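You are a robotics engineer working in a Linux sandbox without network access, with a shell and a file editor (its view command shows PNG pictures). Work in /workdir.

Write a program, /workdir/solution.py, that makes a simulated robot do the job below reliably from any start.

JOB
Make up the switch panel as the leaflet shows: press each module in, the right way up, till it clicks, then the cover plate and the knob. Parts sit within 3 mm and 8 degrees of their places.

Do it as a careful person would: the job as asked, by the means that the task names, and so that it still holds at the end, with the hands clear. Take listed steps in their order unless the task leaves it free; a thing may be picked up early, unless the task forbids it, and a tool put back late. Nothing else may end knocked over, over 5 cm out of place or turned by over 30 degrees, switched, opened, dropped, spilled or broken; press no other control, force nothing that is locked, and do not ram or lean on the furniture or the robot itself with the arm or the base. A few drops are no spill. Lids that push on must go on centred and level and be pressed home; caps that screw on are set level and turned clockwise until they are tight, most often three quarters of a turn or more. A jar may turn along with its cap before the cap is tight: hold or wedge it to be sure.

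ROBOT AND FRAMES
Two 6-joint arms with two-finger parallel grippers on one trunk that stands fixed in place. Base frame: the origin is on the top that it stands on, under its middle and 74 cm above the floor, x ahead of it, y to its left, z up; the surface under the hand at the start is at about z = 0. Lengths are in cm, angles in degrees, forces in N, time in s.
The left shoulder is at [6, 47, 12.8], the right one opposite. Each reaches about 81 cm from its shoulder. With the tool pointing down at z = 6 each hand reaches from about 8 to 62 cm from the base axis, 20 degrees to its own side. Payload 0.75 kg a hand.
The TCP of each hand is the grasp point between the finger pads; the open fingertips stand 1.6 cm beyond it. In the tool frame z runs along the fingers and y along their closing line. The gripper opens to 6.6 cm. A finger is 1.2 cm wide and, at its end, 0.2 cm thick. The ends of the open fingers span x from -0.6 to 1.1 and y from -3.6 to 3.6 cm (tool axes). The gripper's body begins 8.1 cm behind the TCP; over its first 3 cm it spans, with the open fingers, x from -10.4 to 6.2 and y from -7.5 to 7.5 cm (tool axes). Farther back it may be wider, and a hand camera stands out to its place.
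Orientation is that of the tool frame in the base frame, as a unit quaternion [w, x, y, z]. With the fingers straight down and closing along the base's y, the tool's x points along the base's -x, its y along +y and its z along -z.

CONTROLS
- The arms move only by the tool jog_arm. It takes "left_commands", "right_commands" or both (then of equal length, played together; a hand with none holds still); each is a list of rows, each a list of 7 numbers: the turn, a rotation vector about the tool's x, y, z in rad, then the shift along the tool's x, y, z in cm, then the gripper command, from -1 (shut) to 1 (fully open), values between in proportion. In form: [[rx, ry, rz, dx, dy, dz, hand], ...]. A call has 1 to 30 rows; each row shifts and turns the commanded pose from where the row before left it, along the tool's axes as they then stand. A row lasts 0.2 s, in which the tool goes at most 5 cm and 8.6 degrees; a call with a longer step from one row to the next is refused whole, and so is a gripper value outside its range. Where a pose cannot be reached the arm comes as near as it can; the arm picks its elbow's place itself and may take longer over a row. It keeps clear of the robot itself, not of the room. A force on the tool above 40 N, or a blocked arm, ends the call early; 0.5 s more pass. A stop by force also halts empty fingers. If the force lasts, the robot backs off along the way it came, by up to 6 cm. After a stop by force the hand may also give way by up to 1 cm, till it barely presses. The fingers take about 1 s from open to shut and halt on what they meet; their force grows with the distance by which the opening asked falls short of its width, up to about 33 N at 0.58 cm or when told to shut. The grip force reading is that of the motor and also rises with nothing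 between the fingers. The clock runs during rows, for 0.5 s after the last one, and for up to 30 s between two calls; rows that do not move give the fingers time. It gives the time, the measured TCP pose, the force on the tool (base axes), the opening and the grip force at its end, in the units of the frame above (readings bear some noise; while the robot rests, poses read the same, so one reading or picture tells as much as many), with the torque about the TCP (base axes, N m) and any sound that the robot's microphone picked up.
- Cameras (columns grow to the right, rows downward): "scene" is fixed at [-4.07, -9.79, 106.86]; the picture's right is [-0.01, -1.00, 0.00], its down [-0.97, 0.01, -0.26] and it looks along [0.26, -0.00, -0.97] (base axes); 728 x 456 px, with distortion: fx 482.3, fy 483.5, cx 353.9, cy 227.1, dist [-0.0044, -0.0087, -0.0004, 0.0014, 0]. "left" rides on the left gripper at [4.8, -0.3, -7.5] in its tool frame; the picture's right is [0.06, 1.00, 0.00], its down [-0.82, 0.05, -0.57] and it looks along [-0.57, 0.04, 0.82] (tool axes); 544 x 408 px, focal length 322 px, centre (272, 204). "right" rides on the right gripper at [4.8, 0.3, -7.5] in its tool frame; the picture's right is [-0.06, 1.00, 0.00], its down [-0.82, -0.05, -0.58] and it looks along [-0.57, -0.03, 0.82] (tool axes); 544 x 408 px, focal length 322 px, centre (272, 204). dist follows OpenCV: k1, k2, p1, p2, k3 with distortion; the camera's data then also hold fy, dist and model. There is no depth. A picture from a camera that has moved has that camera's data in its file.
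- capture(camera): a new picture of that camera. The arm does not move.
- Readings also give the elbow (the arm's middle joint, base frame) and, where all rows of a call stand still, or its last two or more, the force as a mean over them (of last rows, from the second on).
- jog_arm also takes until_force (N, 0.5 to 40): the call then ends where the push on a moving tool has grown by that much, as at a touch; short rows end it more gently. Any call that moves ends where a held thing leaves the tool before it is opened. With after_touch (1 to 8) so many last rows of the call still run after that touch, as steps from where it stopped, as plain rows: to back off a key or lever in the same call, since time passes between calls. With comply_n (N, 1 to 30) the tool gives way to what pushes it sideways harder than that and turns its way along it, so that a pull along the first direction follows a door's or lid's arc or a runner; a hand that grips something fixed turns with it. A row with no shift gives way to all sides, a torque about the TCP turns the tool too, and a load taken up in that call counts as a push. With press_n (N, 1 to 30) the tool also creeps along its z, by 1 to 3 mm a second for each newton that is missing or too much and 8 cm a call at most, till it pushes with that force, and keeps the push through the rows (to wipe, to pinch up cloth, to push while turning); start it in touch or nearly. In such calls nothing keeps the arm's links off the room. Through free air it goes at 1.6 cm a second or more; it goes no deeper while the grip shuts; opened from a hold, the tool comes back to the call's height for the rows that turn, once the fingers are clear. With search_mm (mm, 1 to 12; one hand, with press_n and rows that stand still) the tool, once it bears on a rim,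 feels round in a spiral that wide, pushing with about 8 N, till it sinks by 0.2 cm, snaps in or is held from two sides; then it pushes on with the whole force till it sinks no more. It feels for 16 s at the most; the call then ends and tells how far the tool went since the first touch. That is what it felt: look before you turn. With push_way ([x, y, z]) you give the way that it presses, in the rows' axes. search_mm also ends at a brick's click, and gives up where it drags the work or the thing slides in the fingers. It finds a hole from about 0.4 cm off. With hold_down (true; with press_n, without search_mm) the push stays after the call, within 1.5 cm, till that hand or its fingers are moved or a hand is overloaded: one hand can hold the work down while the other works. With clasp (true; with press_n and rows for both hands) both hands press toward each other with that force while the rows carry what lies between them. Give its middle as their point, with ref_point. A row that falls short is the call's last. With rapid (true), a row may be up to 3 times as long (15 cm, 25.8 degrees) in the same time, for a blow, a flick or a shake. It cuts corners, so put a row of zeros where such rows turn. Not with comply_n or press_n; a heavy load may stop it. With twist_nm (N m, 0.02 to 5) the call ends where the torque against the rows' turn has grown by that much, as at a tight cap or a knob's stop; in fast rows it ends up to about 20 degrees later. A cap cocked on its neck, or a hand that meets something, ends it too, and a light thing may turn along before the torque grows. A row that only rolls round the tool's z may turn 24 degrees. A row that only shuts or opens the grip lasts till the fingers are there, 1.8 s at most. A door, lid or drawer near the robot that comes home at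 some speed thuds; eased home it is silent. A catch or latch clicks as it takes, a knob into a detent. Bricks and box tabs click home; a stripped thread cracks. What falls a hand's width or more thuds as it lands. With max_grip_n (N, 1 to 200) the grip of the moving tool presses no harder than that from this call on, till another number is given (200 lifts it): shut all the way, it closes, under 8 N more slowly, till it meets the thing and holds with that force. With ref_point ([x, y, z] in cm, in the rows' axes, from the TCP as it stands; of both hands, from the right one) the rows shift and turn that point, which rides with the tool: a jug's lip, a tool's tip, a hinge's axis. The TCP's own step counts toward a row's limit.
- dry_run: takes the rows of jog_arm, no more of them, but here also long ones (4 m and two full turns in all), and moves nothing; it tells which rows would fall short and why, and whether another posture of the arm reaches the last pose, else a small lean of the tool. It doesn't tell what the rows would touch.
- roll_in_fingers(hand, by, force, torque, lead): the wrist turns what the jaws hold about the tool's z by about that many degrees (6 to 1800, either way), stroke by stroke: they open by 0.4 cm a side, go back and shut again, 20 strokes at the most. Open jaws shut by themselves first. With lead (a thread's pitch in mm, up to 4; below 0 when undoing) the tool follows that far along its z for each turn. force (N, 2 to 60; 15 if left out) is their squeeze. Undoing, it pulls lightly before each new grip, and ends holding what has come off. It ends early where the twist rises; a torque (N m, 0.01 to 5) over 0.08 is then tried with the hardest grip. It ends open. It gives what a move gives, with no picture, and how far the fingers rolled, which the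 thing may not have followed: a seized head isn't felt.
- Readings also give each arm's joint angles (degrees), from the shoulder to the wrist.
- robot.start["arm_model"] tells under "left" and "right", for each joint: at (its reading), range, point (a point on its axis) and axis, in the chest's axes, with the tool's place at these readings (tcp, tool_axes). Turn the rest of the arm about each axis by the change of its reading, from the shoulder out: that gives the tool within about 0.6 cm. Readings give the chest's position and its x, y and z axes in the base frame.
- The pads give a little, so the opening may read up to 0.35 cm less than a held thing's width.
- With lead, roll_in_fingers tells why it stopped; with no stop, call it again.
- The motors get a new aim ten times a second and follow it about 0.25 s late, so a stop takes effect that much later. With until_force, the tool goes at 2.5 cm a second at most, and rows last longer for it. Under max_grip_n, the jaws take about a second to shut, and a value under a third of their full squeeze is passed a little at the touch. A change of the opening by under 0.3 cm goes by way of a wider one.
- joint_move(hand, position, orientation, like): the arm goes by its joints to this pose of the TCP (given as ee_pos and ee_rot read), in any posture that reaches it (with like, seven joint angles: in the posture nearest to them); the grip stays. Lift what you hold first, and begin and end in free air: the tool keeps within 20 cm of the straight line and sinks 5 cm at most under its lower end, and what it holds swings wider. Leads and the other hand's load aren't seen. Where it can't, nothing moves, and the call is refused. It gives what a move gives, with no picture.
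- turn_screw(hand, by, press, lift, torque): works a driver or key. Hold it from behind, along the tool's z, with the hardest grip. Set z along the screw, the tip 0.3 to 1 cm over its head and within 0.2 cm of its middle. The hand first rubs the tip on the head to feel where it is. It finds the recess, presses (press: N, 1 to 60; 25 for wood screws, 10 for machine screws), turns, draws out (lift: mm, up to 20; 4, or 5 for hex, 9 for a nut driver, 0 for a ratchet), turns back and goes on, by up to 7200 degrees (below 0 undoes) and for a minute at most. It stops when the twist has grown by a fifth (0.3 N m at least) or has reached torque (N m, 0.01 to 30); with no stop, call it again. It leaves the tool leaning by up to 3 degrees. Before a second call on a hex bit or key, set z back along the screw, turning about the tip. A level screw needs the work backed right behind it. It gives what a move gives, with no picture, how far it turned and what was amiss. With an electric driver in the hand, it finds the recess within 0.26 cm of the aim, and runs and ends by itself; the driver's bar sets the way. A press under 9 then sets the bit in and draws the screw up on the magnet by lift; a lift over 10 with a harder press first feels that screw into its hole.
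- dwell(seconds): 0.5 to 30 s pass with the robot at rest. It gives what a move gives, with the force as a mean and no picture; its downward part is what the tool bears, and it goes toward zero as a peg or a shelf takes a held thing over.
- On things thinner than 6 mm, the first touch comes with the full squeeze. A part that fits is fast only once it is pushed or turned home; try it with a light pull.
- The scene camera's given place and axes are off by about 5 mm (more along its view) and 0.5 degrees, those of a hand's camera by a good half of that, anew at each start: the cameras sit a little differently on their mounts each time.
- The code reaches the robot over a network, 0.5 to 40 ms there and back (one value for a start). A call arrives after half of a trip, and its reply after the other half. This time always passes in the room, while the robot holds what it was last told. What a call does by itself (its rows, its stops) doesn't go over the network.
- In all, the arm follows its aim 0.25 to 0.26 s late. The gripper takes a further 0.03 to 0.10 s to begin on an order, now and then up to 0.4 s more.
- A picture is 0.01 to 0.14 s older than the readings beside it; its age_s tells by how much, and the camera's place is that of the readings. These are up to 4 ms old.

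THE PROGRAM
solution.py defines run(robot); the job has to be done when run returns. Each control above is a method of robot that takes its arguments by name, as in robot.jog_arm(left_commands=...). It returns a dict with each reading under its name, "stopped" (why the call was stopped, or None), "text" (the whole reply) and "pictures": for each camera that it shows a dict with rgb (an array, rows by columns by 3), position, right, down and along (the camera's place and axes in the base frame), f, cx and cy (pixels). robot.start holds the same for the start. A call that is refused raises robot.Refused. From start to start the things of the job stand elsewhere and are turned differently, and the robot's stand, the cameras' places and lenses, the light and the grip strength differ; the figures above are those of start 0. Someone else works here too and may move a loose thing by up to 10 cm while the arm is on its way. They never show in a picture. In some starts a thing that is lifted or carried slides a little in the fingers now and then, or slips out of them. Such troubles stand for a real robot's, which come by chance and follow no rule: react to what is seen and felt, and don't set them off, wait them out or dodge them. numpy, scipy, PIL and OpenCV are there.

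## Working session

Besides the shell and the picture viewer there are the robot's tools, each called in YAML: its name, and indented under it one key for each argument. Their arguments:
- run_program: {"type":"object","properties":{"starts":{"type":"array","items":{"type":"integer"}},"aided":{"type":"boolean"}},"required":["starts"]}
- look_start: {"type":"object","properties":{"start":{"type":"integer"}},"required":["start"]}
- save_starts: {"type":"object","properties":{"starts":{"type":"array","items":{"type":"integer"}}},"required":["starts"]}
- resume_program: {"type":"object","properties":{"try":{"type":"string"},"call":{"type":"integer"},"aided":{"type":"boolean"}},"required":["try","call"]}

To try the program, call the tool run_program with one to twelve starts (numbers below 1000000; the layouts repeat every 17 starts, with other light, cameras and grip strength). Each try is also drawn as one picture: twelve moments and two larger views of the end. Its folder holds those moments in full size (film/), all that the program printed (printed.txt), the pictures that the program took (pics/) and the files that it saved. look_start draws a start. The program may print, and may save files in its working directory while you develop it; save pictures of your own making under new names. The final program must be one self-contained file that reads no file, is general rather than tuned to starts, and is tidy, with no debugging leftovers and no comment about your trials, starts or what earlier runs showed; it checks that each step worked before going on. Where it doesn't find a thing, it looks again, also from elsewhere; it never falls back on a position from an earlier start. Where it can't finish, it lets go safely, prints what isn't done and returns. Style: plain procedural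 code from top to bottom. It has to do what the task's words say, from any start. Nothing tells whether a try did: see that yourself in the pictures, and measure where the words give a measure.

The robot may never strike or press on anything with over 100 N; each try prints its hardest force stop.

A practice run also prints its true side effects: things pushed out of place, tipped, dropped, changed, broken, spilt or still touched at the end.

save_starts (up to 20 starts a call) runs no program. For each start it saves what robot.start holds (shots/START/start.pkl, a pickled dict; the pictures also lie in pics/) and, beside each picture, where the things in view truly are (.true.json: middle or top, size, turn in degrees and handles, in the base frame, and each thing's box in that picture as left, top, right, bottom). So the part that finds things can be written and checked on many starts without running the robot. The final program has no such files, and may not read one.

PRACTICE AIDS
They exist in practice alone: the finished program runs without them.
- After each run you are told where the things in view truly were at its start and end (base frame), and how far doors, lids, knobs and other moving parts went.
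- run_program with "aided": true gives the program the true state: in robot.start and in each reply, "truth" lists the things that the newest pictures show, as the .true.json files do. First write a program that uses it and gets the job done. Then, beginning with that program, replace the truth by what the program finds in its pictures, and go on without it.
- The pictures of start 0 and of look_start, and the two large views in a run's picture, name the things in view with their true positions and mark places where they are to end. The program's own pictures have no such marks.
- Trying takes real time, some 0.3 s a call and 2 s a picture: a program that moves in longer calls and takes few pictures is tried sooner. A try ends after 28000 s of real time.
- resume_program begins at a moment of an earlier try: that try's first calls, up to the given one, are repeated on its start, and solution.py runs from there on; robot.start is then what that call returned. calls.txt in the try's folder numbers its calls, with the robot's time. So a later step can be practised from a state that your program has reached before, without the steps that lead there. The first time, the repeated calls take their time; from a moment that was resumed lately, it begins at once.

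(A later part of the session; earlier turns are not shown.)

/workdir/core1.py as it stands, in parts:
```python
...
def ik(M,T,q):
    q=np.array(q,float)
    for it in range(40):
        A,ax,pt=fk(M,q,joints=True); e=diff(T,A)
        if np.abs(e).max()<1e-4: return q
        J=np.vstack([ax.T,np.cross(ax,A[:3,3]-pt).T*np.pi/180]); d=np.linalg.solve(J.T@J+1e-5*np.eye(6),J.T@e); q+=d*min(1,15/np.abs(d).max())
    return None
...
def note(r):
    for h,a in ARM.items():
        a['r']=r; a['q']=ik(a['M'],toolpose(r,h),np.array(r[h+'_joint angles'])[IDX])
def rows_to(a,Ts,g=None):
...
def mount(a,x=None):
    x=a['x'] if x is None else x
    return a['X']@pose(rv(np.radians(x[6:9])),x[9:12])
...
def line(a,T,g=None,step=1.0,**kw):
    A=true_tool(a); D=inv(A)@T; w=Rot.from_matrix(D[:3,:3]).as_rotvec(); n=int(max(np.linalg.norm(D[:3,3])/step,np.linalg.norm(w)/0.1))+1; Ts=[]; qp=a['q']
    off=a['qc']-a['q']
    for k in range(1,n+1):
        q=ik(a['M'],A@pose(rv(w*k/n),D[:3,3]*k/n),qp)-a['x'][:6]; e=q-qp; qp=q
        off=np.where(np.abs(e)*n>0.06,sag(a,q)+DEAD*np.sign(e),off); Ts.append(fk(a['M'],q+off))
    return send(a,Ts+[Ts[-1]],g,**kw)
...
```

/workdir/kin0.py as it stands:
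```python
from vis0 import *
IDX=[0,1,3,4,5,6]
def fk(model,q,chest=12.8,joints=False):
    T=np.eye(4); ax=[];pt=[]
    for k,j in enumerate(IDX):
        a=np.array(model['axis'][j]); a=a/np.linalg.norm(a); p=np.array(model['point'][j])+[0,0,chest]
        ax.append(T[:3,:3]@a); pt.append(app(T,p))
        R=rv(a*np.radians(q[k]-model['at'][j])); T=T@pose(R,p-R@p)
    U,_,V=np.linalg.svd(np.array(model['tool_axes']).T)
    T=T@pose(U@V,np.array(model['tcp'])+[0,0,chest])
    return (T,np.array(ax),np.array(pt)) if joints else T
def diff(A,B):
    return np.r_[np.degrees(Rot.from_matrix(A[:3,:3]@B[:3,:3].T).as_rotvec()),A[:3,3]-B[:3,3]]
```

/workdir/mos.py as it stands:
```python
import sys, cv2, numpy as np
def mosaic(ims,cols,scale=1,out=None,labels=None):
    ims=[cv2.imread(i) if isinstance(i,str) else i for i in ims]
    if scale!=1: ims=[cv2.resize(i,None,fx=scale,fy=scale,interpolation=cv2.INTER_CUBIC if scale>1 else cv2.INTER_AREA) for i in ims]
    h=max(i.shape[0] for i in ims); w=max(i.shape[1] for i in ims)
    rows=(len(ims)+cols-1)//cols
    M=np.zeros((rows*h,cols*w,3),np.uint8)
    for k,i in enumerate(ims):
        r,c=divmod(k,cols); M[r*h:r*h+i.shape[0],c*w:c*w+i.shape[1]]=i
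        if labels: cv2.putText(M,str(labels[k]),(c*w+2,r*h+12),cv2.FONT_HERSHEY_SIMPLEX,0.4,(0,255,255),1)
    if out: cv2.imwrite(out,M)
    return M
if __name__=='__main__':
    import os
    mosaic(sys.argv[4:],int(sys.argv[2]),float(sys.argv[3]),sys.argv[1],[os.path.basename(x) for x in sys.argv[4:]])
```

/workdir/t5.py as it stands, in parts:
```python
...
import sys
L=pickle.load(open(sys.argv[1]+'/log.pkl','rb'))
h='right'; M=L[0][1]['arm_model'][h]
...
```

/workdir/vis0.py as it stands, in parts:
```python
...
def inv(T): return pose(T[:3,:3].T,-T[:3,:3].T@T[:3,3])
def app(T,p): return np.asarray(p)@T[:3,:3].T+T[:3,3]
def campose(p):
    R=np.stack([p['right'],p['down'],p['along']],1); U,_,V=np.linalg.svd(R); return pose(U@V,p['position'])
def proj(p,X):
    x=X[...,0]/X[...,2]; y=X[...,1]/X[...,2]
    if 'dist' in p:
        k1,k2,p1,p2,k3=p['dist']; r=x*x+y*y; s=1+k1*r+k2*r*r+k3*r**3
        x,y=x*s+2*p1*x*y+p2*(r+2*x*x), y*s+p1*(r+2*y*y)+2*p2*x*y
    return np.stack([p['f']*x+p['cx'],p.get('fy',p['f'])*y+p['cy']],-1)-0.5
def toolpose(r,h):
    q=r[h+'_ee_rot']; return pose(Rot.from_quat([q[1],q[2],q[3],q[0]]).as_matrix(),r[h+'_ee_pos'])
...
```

View /workdir/v/a.png

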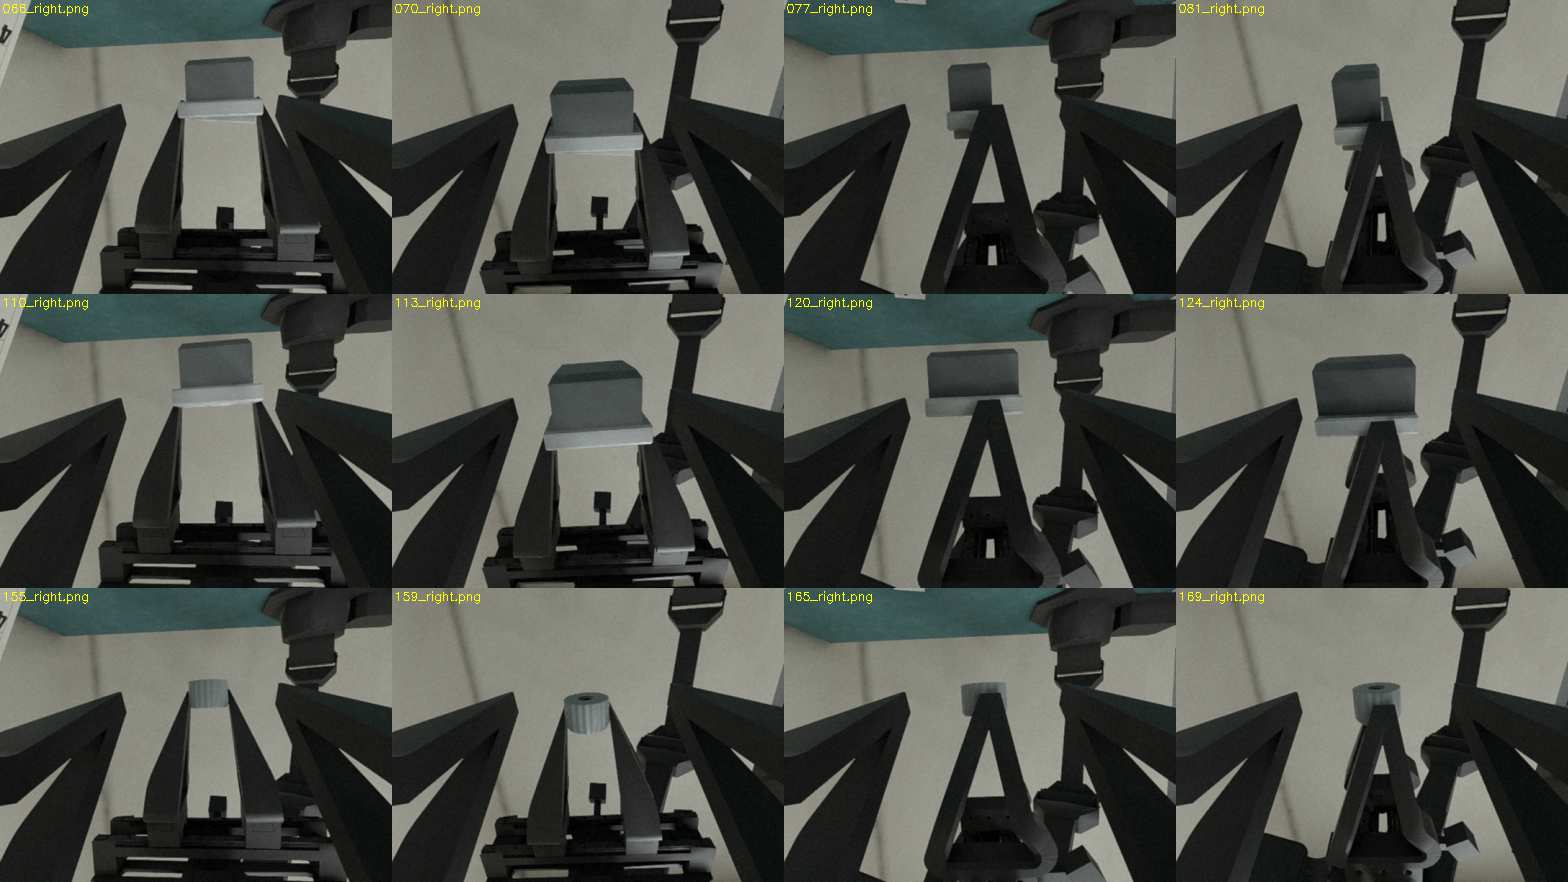

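View /workdir/v/b.png

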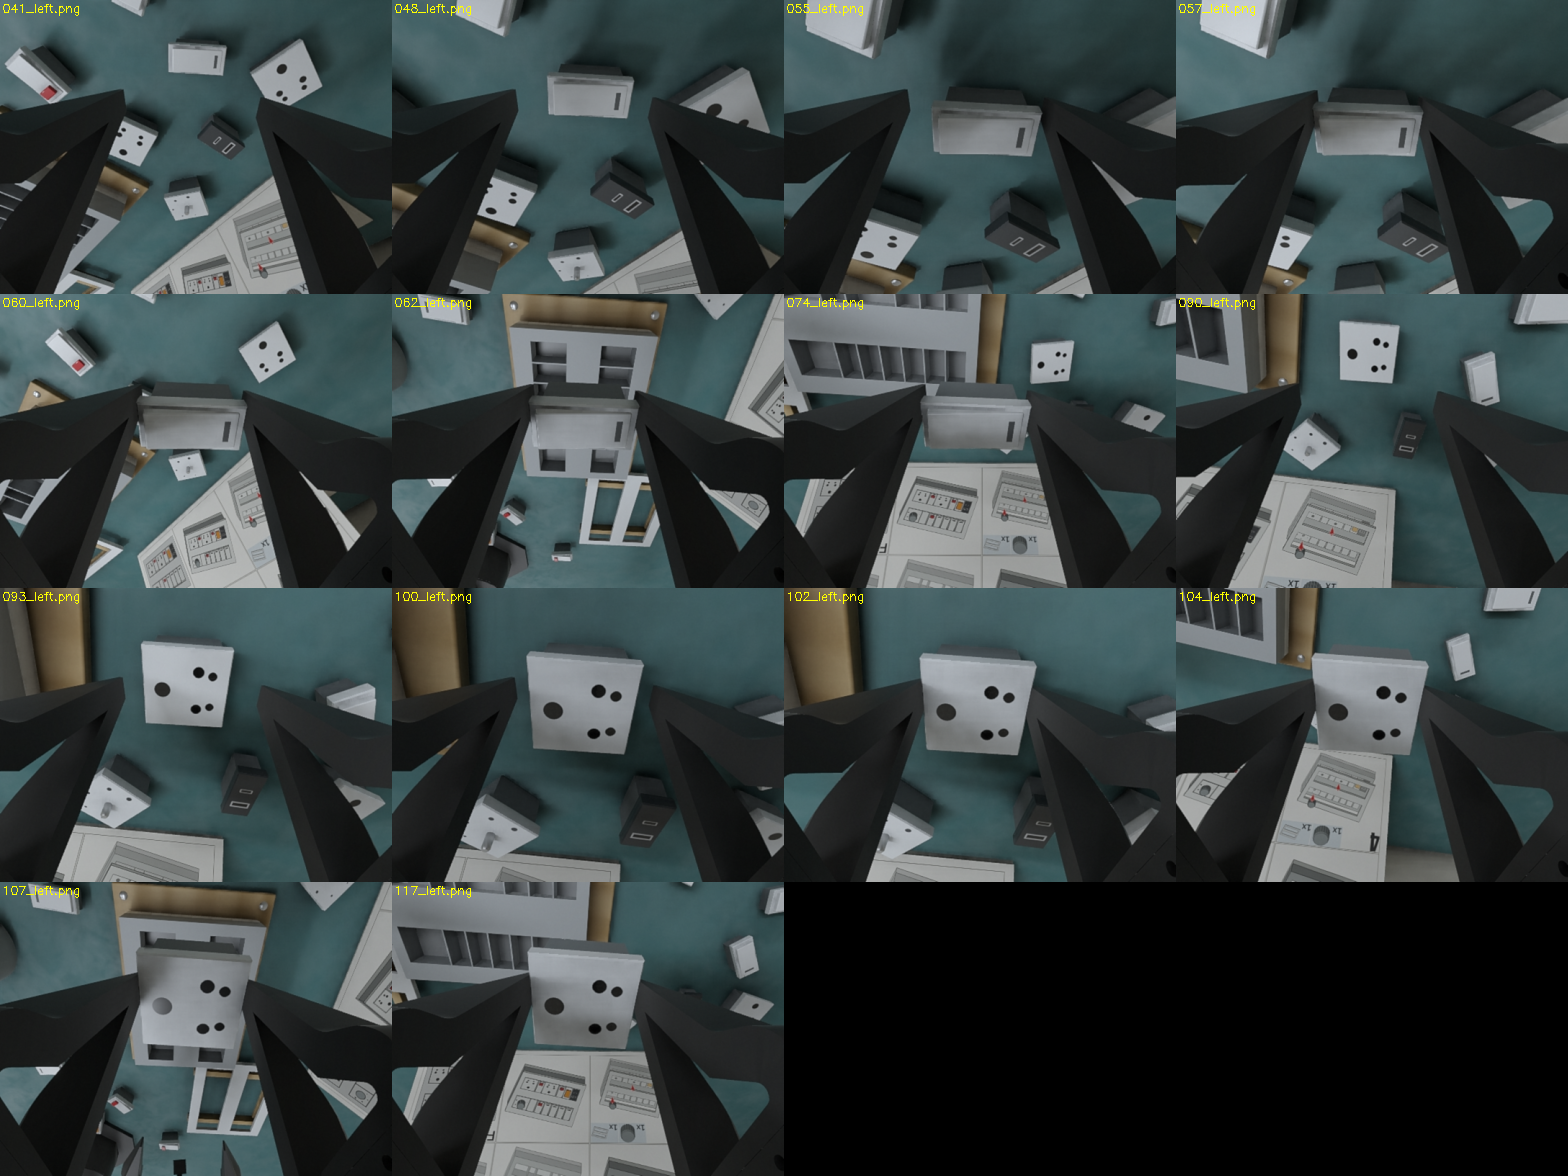

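```bash
cd /workdir; python3 - <<'EOF'
import cv2
from mos import mosaic
P='runs/007_start0/pics/'
def c(n,x,y,w=160,h=130,g=1.5):
    im=cv2.imread(P+n+'.png')[y:y+h,x:x+w]; return cv2.convertScaleAbs(im,alpha=g)
mosaic([c('066_right',225,60),c('070_right',200,90),c('077_right',185,70),c('081_right',175,80),c('110_right',225,45),c('113_right',205,85),c('120_right',185,60),c('124_right',185,75),c('159_right',190,115)],3,3.2,'v/a.png')
EOF
```

```text
(no output)
```

View /workdir/v/a.png

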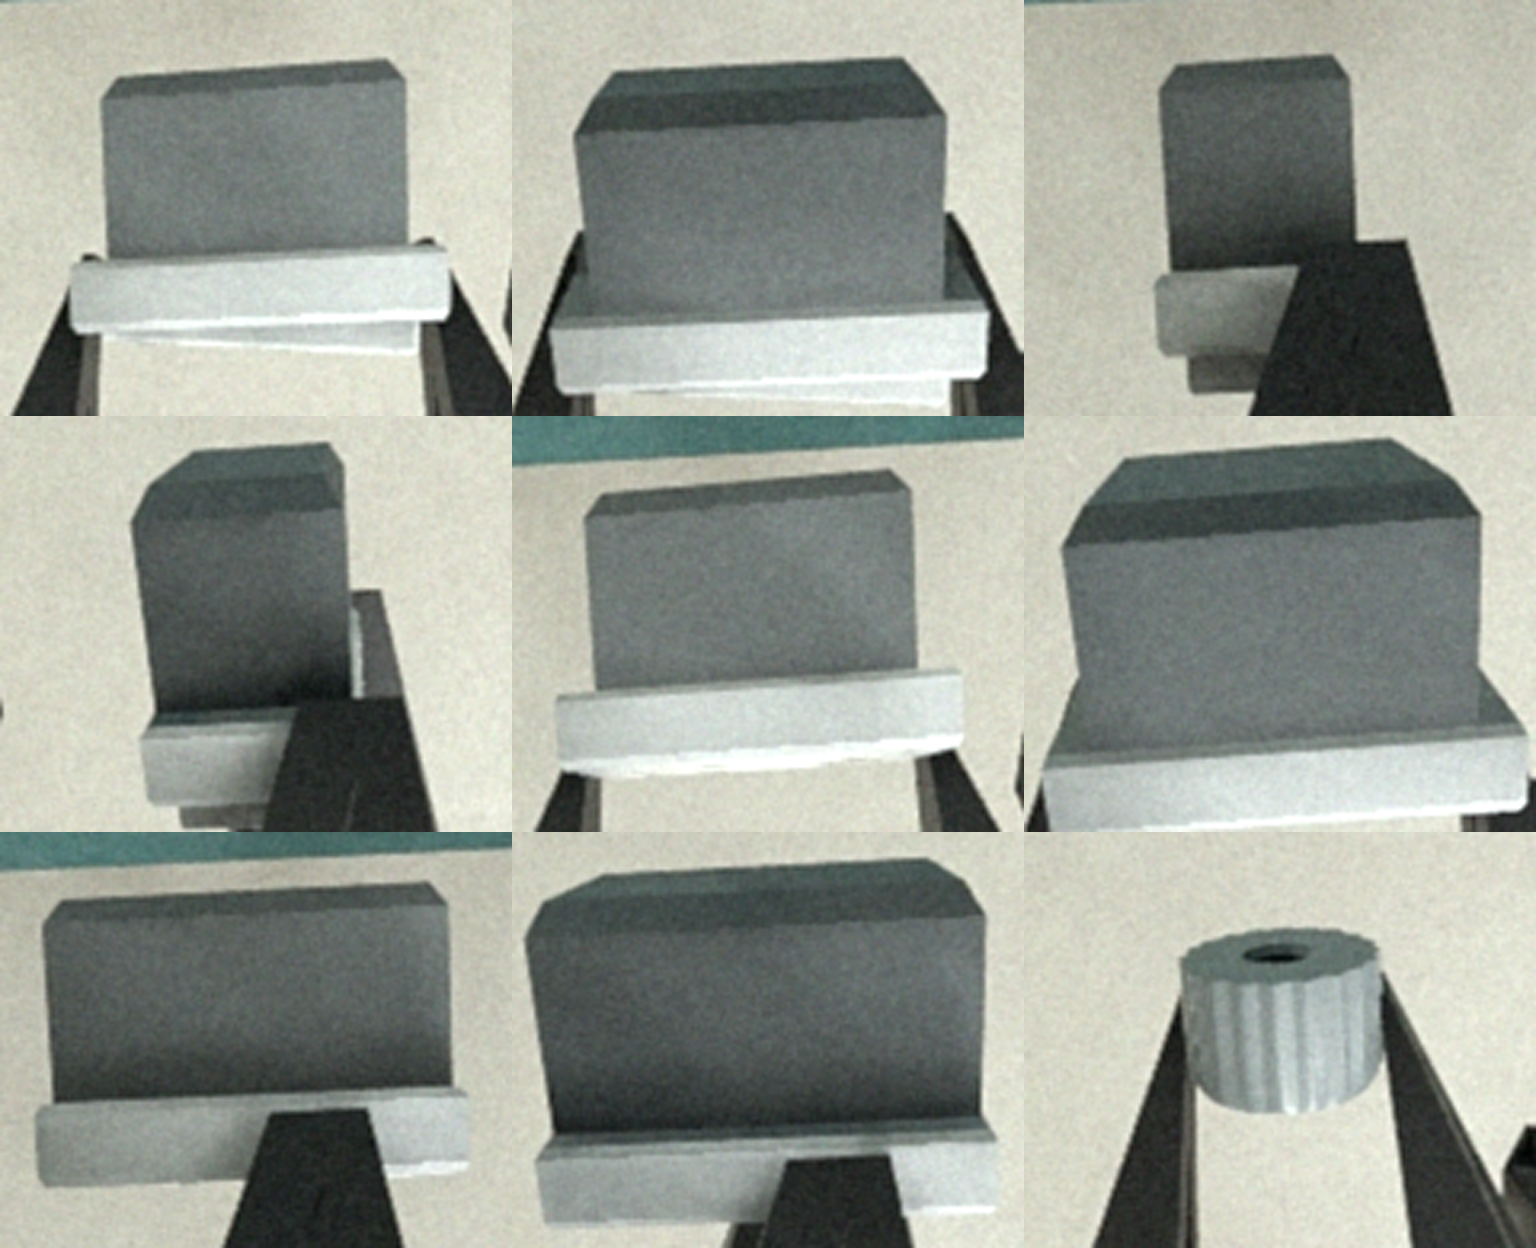

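```bash
cd /workdir; cat > t6.py <<'EOF'
exec(open('core1.py').read())
from PIL import Image, ImageDraw
LOG,ARM,W=pickle.load(open(sys.argv[1]+'/log.pkl','rb'))
def plot(series,name,cols=3):
    from mos import mosaic
    ims=[]
    for title,X,Y,C in series:
        im=np.full((300,480,3),255,np.uint8); X=np.array(X);Y=np.array(Y)
        x0,x1,y0,y1=X.min(),X.max()+1e-6,Y.min(),Y.max()+1e-6
        for x,y,c in zip(X,Y,C): cv2.circle(im,(int(20+440*(x-x0)/(x1-x0)),int(280-250*(y-y0)/(y1-y0))),3,c,-1)
        yy=int(280-250*(0-y0)/(y1-y0)); cv2.line(im,(0,yy),(480,yy),(200,200,200))
        cv2.putText(im,f'{title} x {x0:.1f}..{x1:.1f} y {y0:.2f}..{y1:.2f}',(5,15),0,0.5,(0,0,0),1); ims.append(im)
    mosaic(ims,cols,1,name)
ser=[]
for h in ('left','right'):
    a=ARM[h]; prev=None; D=[]
    for t,r in LOG:
        if t!='jog' or r['hand']!=h: continue
        q=ik(a['M'],toolpose(r,h),np.array(r[h+'_joint angles'])[IDX]); qc=ik(a['M'],r['cmd'],q)
        if prev is not None:
            T,ax,pt=fk(a['M'],q,joints=True); com=app(T,[0,0,-15]); tau=[np.cross(com-p,[0,0,-1])@x for x,p in zip(ax,pt)]
            D.append((q-prev,qc-q,tau,q))
        prev=q
    for j in range(6):
        d=[x for x in D if abs(x[0][j])>0.15]
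        ser.append((f'{h} J{j}',[x[2][j] if j in (1,2,4) else abs(x[0][j])**.5 for x in d],[x[1][j] for x in d],[((0,0,255) if abs(x[0][j])>3 else (150,150,255)) if x[0][j]>0 else ((255,0,0) if abs(x[0][j])>3 else (255,190,150)) for x in d]))
plot(ser,'v/a.png')
# fingertip
for h,pts in (('right',[(167,145,-1),(175,173,-1),(388,132,1),(384,160,1)]),('left',[(160,123,-1),(164,152,-1),(373,136,1),(367,164,1)])):
    X=mount(ARM[h])
    for u,v,s in pts:
        d=X[:3,:3]@[(u+.5-272)/322.2,(v+.5-204)/322.2,1]; k=(s*3.3-X[1,3])/d[1]; k2=(1.6-X[2,3])/d[2]; print(h,X[:3,3]+k*d,X[:3,3]+k2*d)
EOF
python3 t6.py runs/007_start0
```

```text
right [ 0.74  -3.3    1.443] [ 0.671 -3.36   1.6  ]
right [-0.256 -3.3    1.492] [-0.315 -3.341  1.6  ]
right [0.753 3.3   1.496] [0.708 3.337 1.6  ]
right [-0.152  3.3    1.461] [-0.227  3.349  1.6  ]
left [ 0.836 -3.3    1.525] [ 0.805 -3.326  1.6  ]
left [-0.115 -3.3    1.514] [-0.158 -3.329  1.6  ]
left [0.677 3.3   1.892] [0.795 3.196 1.6  ]
left [-0.269  3.3    1.782] [-0.177  3.234  1.6  ]
```

View /workdir/v/a.png

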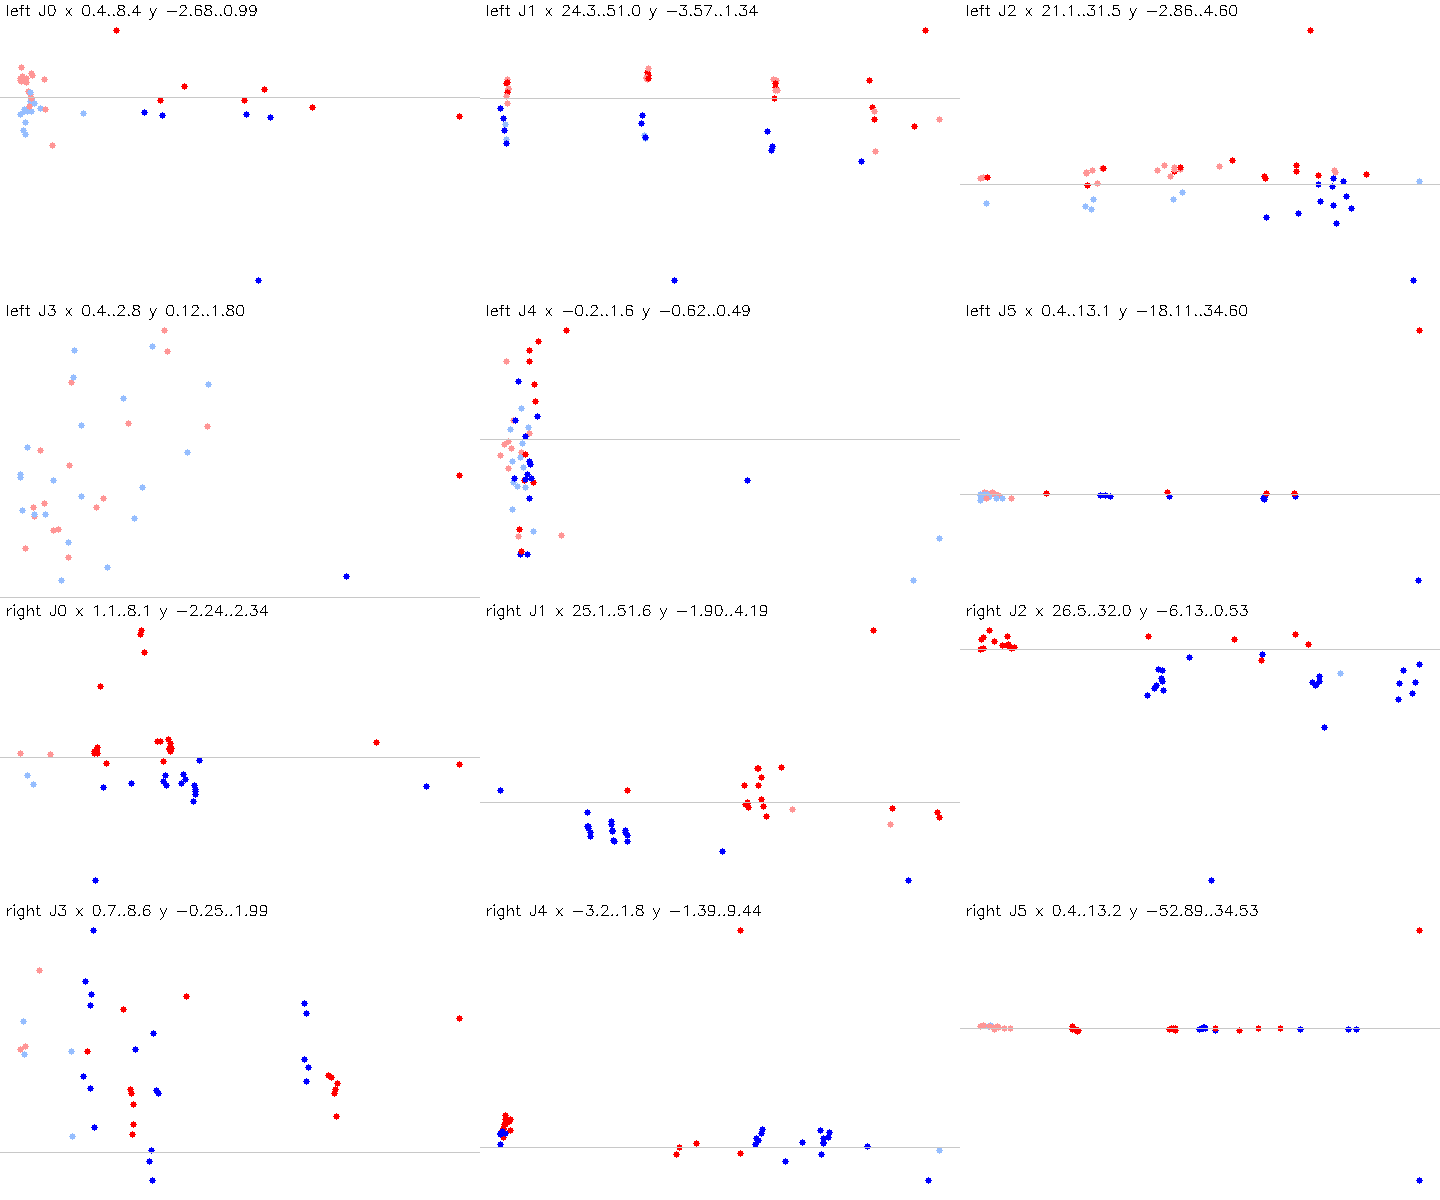

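```bash
cd /workdir; cat > t7.py <<'EOF'
from vis0 import *
import json
from mos import mosaic
for i in range(17):
    d=pickle.load(open(f'shots/{i}/start.pkl','rb')); p=d['pictures']['scene']; C=inv(campose(p))
    c=cv2.GaussianBlur(p['rgb'].astype(np.float32),(0,0),0.8)+4
    t=np.log((c[...,1]+c[...,2])/2/c[...,0]); l=np.log(c[...,1])
    g=np.stack(np.meshgrid(np.arange(0,48.),np.arange(-38,38.),[0.]),-1).reshape(-1,3); q=np.round(proj(p,app(C,g))).astype(int); q=q[(q>=0).all(1)&(q<[728,456]).all(1)]
    tt=t[q[:,1],q[:,0]]; t0=np.percentile(tt,70); k=abs(tt-t0)<0.12; l0=np.median(l[q[:,1],q[:,0]][k]); t0=np.median(tt[k])
    th=json.load(open(f'shots/{i}/pics/000_scene.true.json'))['things']; s=f'{i} t0 {t0:.2f} sd {tt[k].std():.2f} G {np.exp(l0):.0f} sd {l[q[:,1],q[:,0]][k].std():.2f}'
    for n,z in (('blank',3.05),('black',3.05),('grey',1.6),('amber',3.4),('white',2.4)):
        for x in th:
            if x['name'].startswith(n):
                b=x['box']; u,v=(b[0]+b[2])//2,(b[1]+b[3])//2-(n!='white'); s+=f' | {n} {t[v,u]-t0:.2f} {l[v,u]-l0:.2f}'
    print(s)
    for h in ('left','right'):
        c=cv2.GaussianBlur(d['pictures'][h]['rgb'].astype(np.float32),(0,0),1.5)+4; t=np.log((c[...,1]+c[...,2])/2/c[...,0]); t0=np.percentile(t,85)
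        print('     ',h,f'{t0:.2f} G {np.median(c[...,1][abs(t-t0)<0.08]):.0f} finger',c[330:370,40:70].mean((0,1)).round(),c[215:230,20:60].mean((0,1)).round(),end='')
    print()
EOF
python3 t7.py
```

```text
0 t0 0.22 sd 0.03 G 105 sd 0.11 | blank -0.29 0.59 | black -0.28 -0.44 | grey -0.26 0.30 | amber -1.07 0.22 | white -0.29 0.60
      left 0.36 G 111 finger [38. 38. 37.] [56. 58. 56.]      right 0.36 G 106 finger [44. 45. 42.] [31. 34. 32.]
1 t0 0.38 sd 0.04 G 99 sd 0.13 | blank -0.33 0.58 | black -0.27 -0.53 | grey -0.29 0.26 | amber -1.13 0.32 | white -0.32 0.67
      left 0.35 G 108 finger [39. 39. 38.] [30. 33. 31.]      right 0.35 G 80 finger [26. 26. 26.] [25. 26. 25.]
2 t0 0.27 sd 0.03 G 122 sd 0.10 | blank -0.28 0.53 | black -0.25 -0.51 | grey -0.25 0.24 | amber -0.86 0.28 | white -0.27 0.54
      left 0.28 G 107 finger [36. 35. 31.] [31. 32. 27.]      right 0.32 G 128 finger [41. 41. 38.] [37. 42. 39.]
3 t0 0.41 sd 0.03 G 99 sd 0.13 | blank -0.34 0.54 | black -0.28 -0.46 | grey -0.29 0.25 | amber -1.02 0.27 | white -0.33 0.64
      left 0.43 G 90 finger [32. 34. 34.] [30. 33. 32.]      right 0.43 G 93 finger [35. 37. 39.] [30. 32. 34.]
4 t0 0.39 sd 0.04 G 93 sd 0.13 | blank -0.33 0.55 | black -0.27 -0.56 | grey -0.28 0.25 | amber -1.23 0.26 | white -0.34 0.67
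      left 0.37 G 97 finger [33. 34. 33.] [25. 27. 25.]      right 0.38 G 86 finger [28. 28. 28.] [23. 24. 23.]
5 t0 0.30 sd 0.03 G 95 sd 0.18 | blank -0.31 0.64 | black -0.31 -0.40 | grey -0.28 0.34 | amber -0.22 -0.41 | white -0.31 0.69
      left 0.23 G 113 finger [38. 35. 29.] [37. 36. 30.]      right 0.26 G 81 finger [36. 36. 32.] [39. 40. 36.]
6 t0 0.35 sd 0.03 G 110 sd 0.13 | blank -0.32 0.60 | black -0.27 -0.45 | grey -0.28 0.27 | amber -1.07 0.24 | white -0.28 -0.69
      left 0.36 G 101 finger [33. 34. 33.] [39. 40. 39.]      right 0.41 G 89 finger [39. 41. 43.] [36. 42. 44.]
7 t0 0.31 sd 0.04 G 115 sd 0.17 | blank -0.30 0.54 | black -0.28 -0.60 | grey -0.27 0.23 | white -0.08 0.01
      left 0.35 G 112 finger [39. 39. 37.] [45. 47. 45.]      right 0.33 G 87 finger [24. 24. 23.] [22. 23. 22.]
8 t0 0.36 sd 0.03 G 96 sd 0.11 | blank -0.34 0.60 | black -0.30 -0.46 | grey -0.30 0.34 | amber -1.11 0.26 | white -0.34 0.63
      left 0.48 G 89 finger [25. 27. 29.] [21. 23. 24.]      right 0.33 G 106 finger [37. 36. 36.] [34. 37. 37.]
9 t0 0.33 sd 0.03 G 116 sd 0.11 | blank -0.30 0.56 | black -0.27 -0.50 | grey -0.27 0.21 | amber -1.04 0.20 | white -0.30 0.60
      left 0.34 G 117 finger [43. 43. 40.] [38. 40. 37.]      right 0.36 G 95 finger [30. 31. 30.] [29. 34. 33.]
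10 t0 0.33 sd 0.04 G 106 sd 0.11 | blank -0.32 0.57 | black -0.26 -0.51 | grey -0.27 0.26 | amber -1.06 0.27 | white -0.32 0.60
      left 0.48 G 106 finger [36. 40. 40.] [29. 32. 33.]      right 0.40 G 115 finger [38. 40. 43.] [36. 38. 40.]
11 t0 0.22 sd 0.03 G 106 sd 0.11 | blank -0.30 0.56 | black -0.26 -0.50 | grey -0.27 0.22 | amber -1.01 0.29 | white -0.30 0.61
      left 0.33 G 92 finger [30. 30. 29.] [27. 27. 25.]      right 0.40 G 105 finger [29. 31. 31.] [25. 28. 27.]
12 t0 0.32 sd 0.03 G 96 sd 0.13 | blank -0.33 0.59 | black -0.30 -0.47 | grey -0.29 0.26 | amber -1.18 0.29 | white -0.33 0.66
      left 0.38 G 91 finger [29. 30. 30.] [26. 28. 27.]      right 0.41 G 91 finger [31. 32. 34.] [24. 27. 27.]
13 t0 0.37 sd 0.03 G 133 sd 0.15 | blank -0.32 0.55 | black -0.27 -0.39 | grey -0.28 0.26 | amber -0.83 0.25 | white -0.32 0.58
      left 0.38 G 119 finger [37. 39. 39.] [36. 38. 37.]      right 0.39 G 131 finger [42. 45. 46.] [36. 39. 39.]
14 t0 0.08 sd 0.03 G 113 sd 0.10 | blank -0.24 0.57 | black -0.27 -0.54 | grey -0.22 0.22 | amber -0.87 0.28 | white -0.24 0.55
      left 0.24 G 118 finger [41. 38. 35.] [37. 35. 31.]      right 0.24 G 94 finger [32. 29. 27.] [26. 25. 23.]
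15 t0 0.34 sd 0.03 G 119 sd 0.13 | blank -0.30 0.51 | black -0.26 -0.50 | grey -0.26 0.23 | amber -1.07 0.26 | white -0.30 0.60
      left 0.36 G 110 finger [33. 34. 32.] [35. 36. 33.]      right 0.35 G 114 finger [42. 43. 42.] [30. 33. 32.]
16 t0 0.35 sd 0.04 G 112 sd 0.11 | blank -0.32 0.56 | black -0.28 -0.61 | grey -0.28 0.27 | amber -1.03 0.31 | white -0.32 0.65
      left 0.32 G 130 finger [59. 58. 58.] [39. 40. 38.]      right 0.39 G 80 finger [19. 20. 20.] [20. 22. 22.]
```

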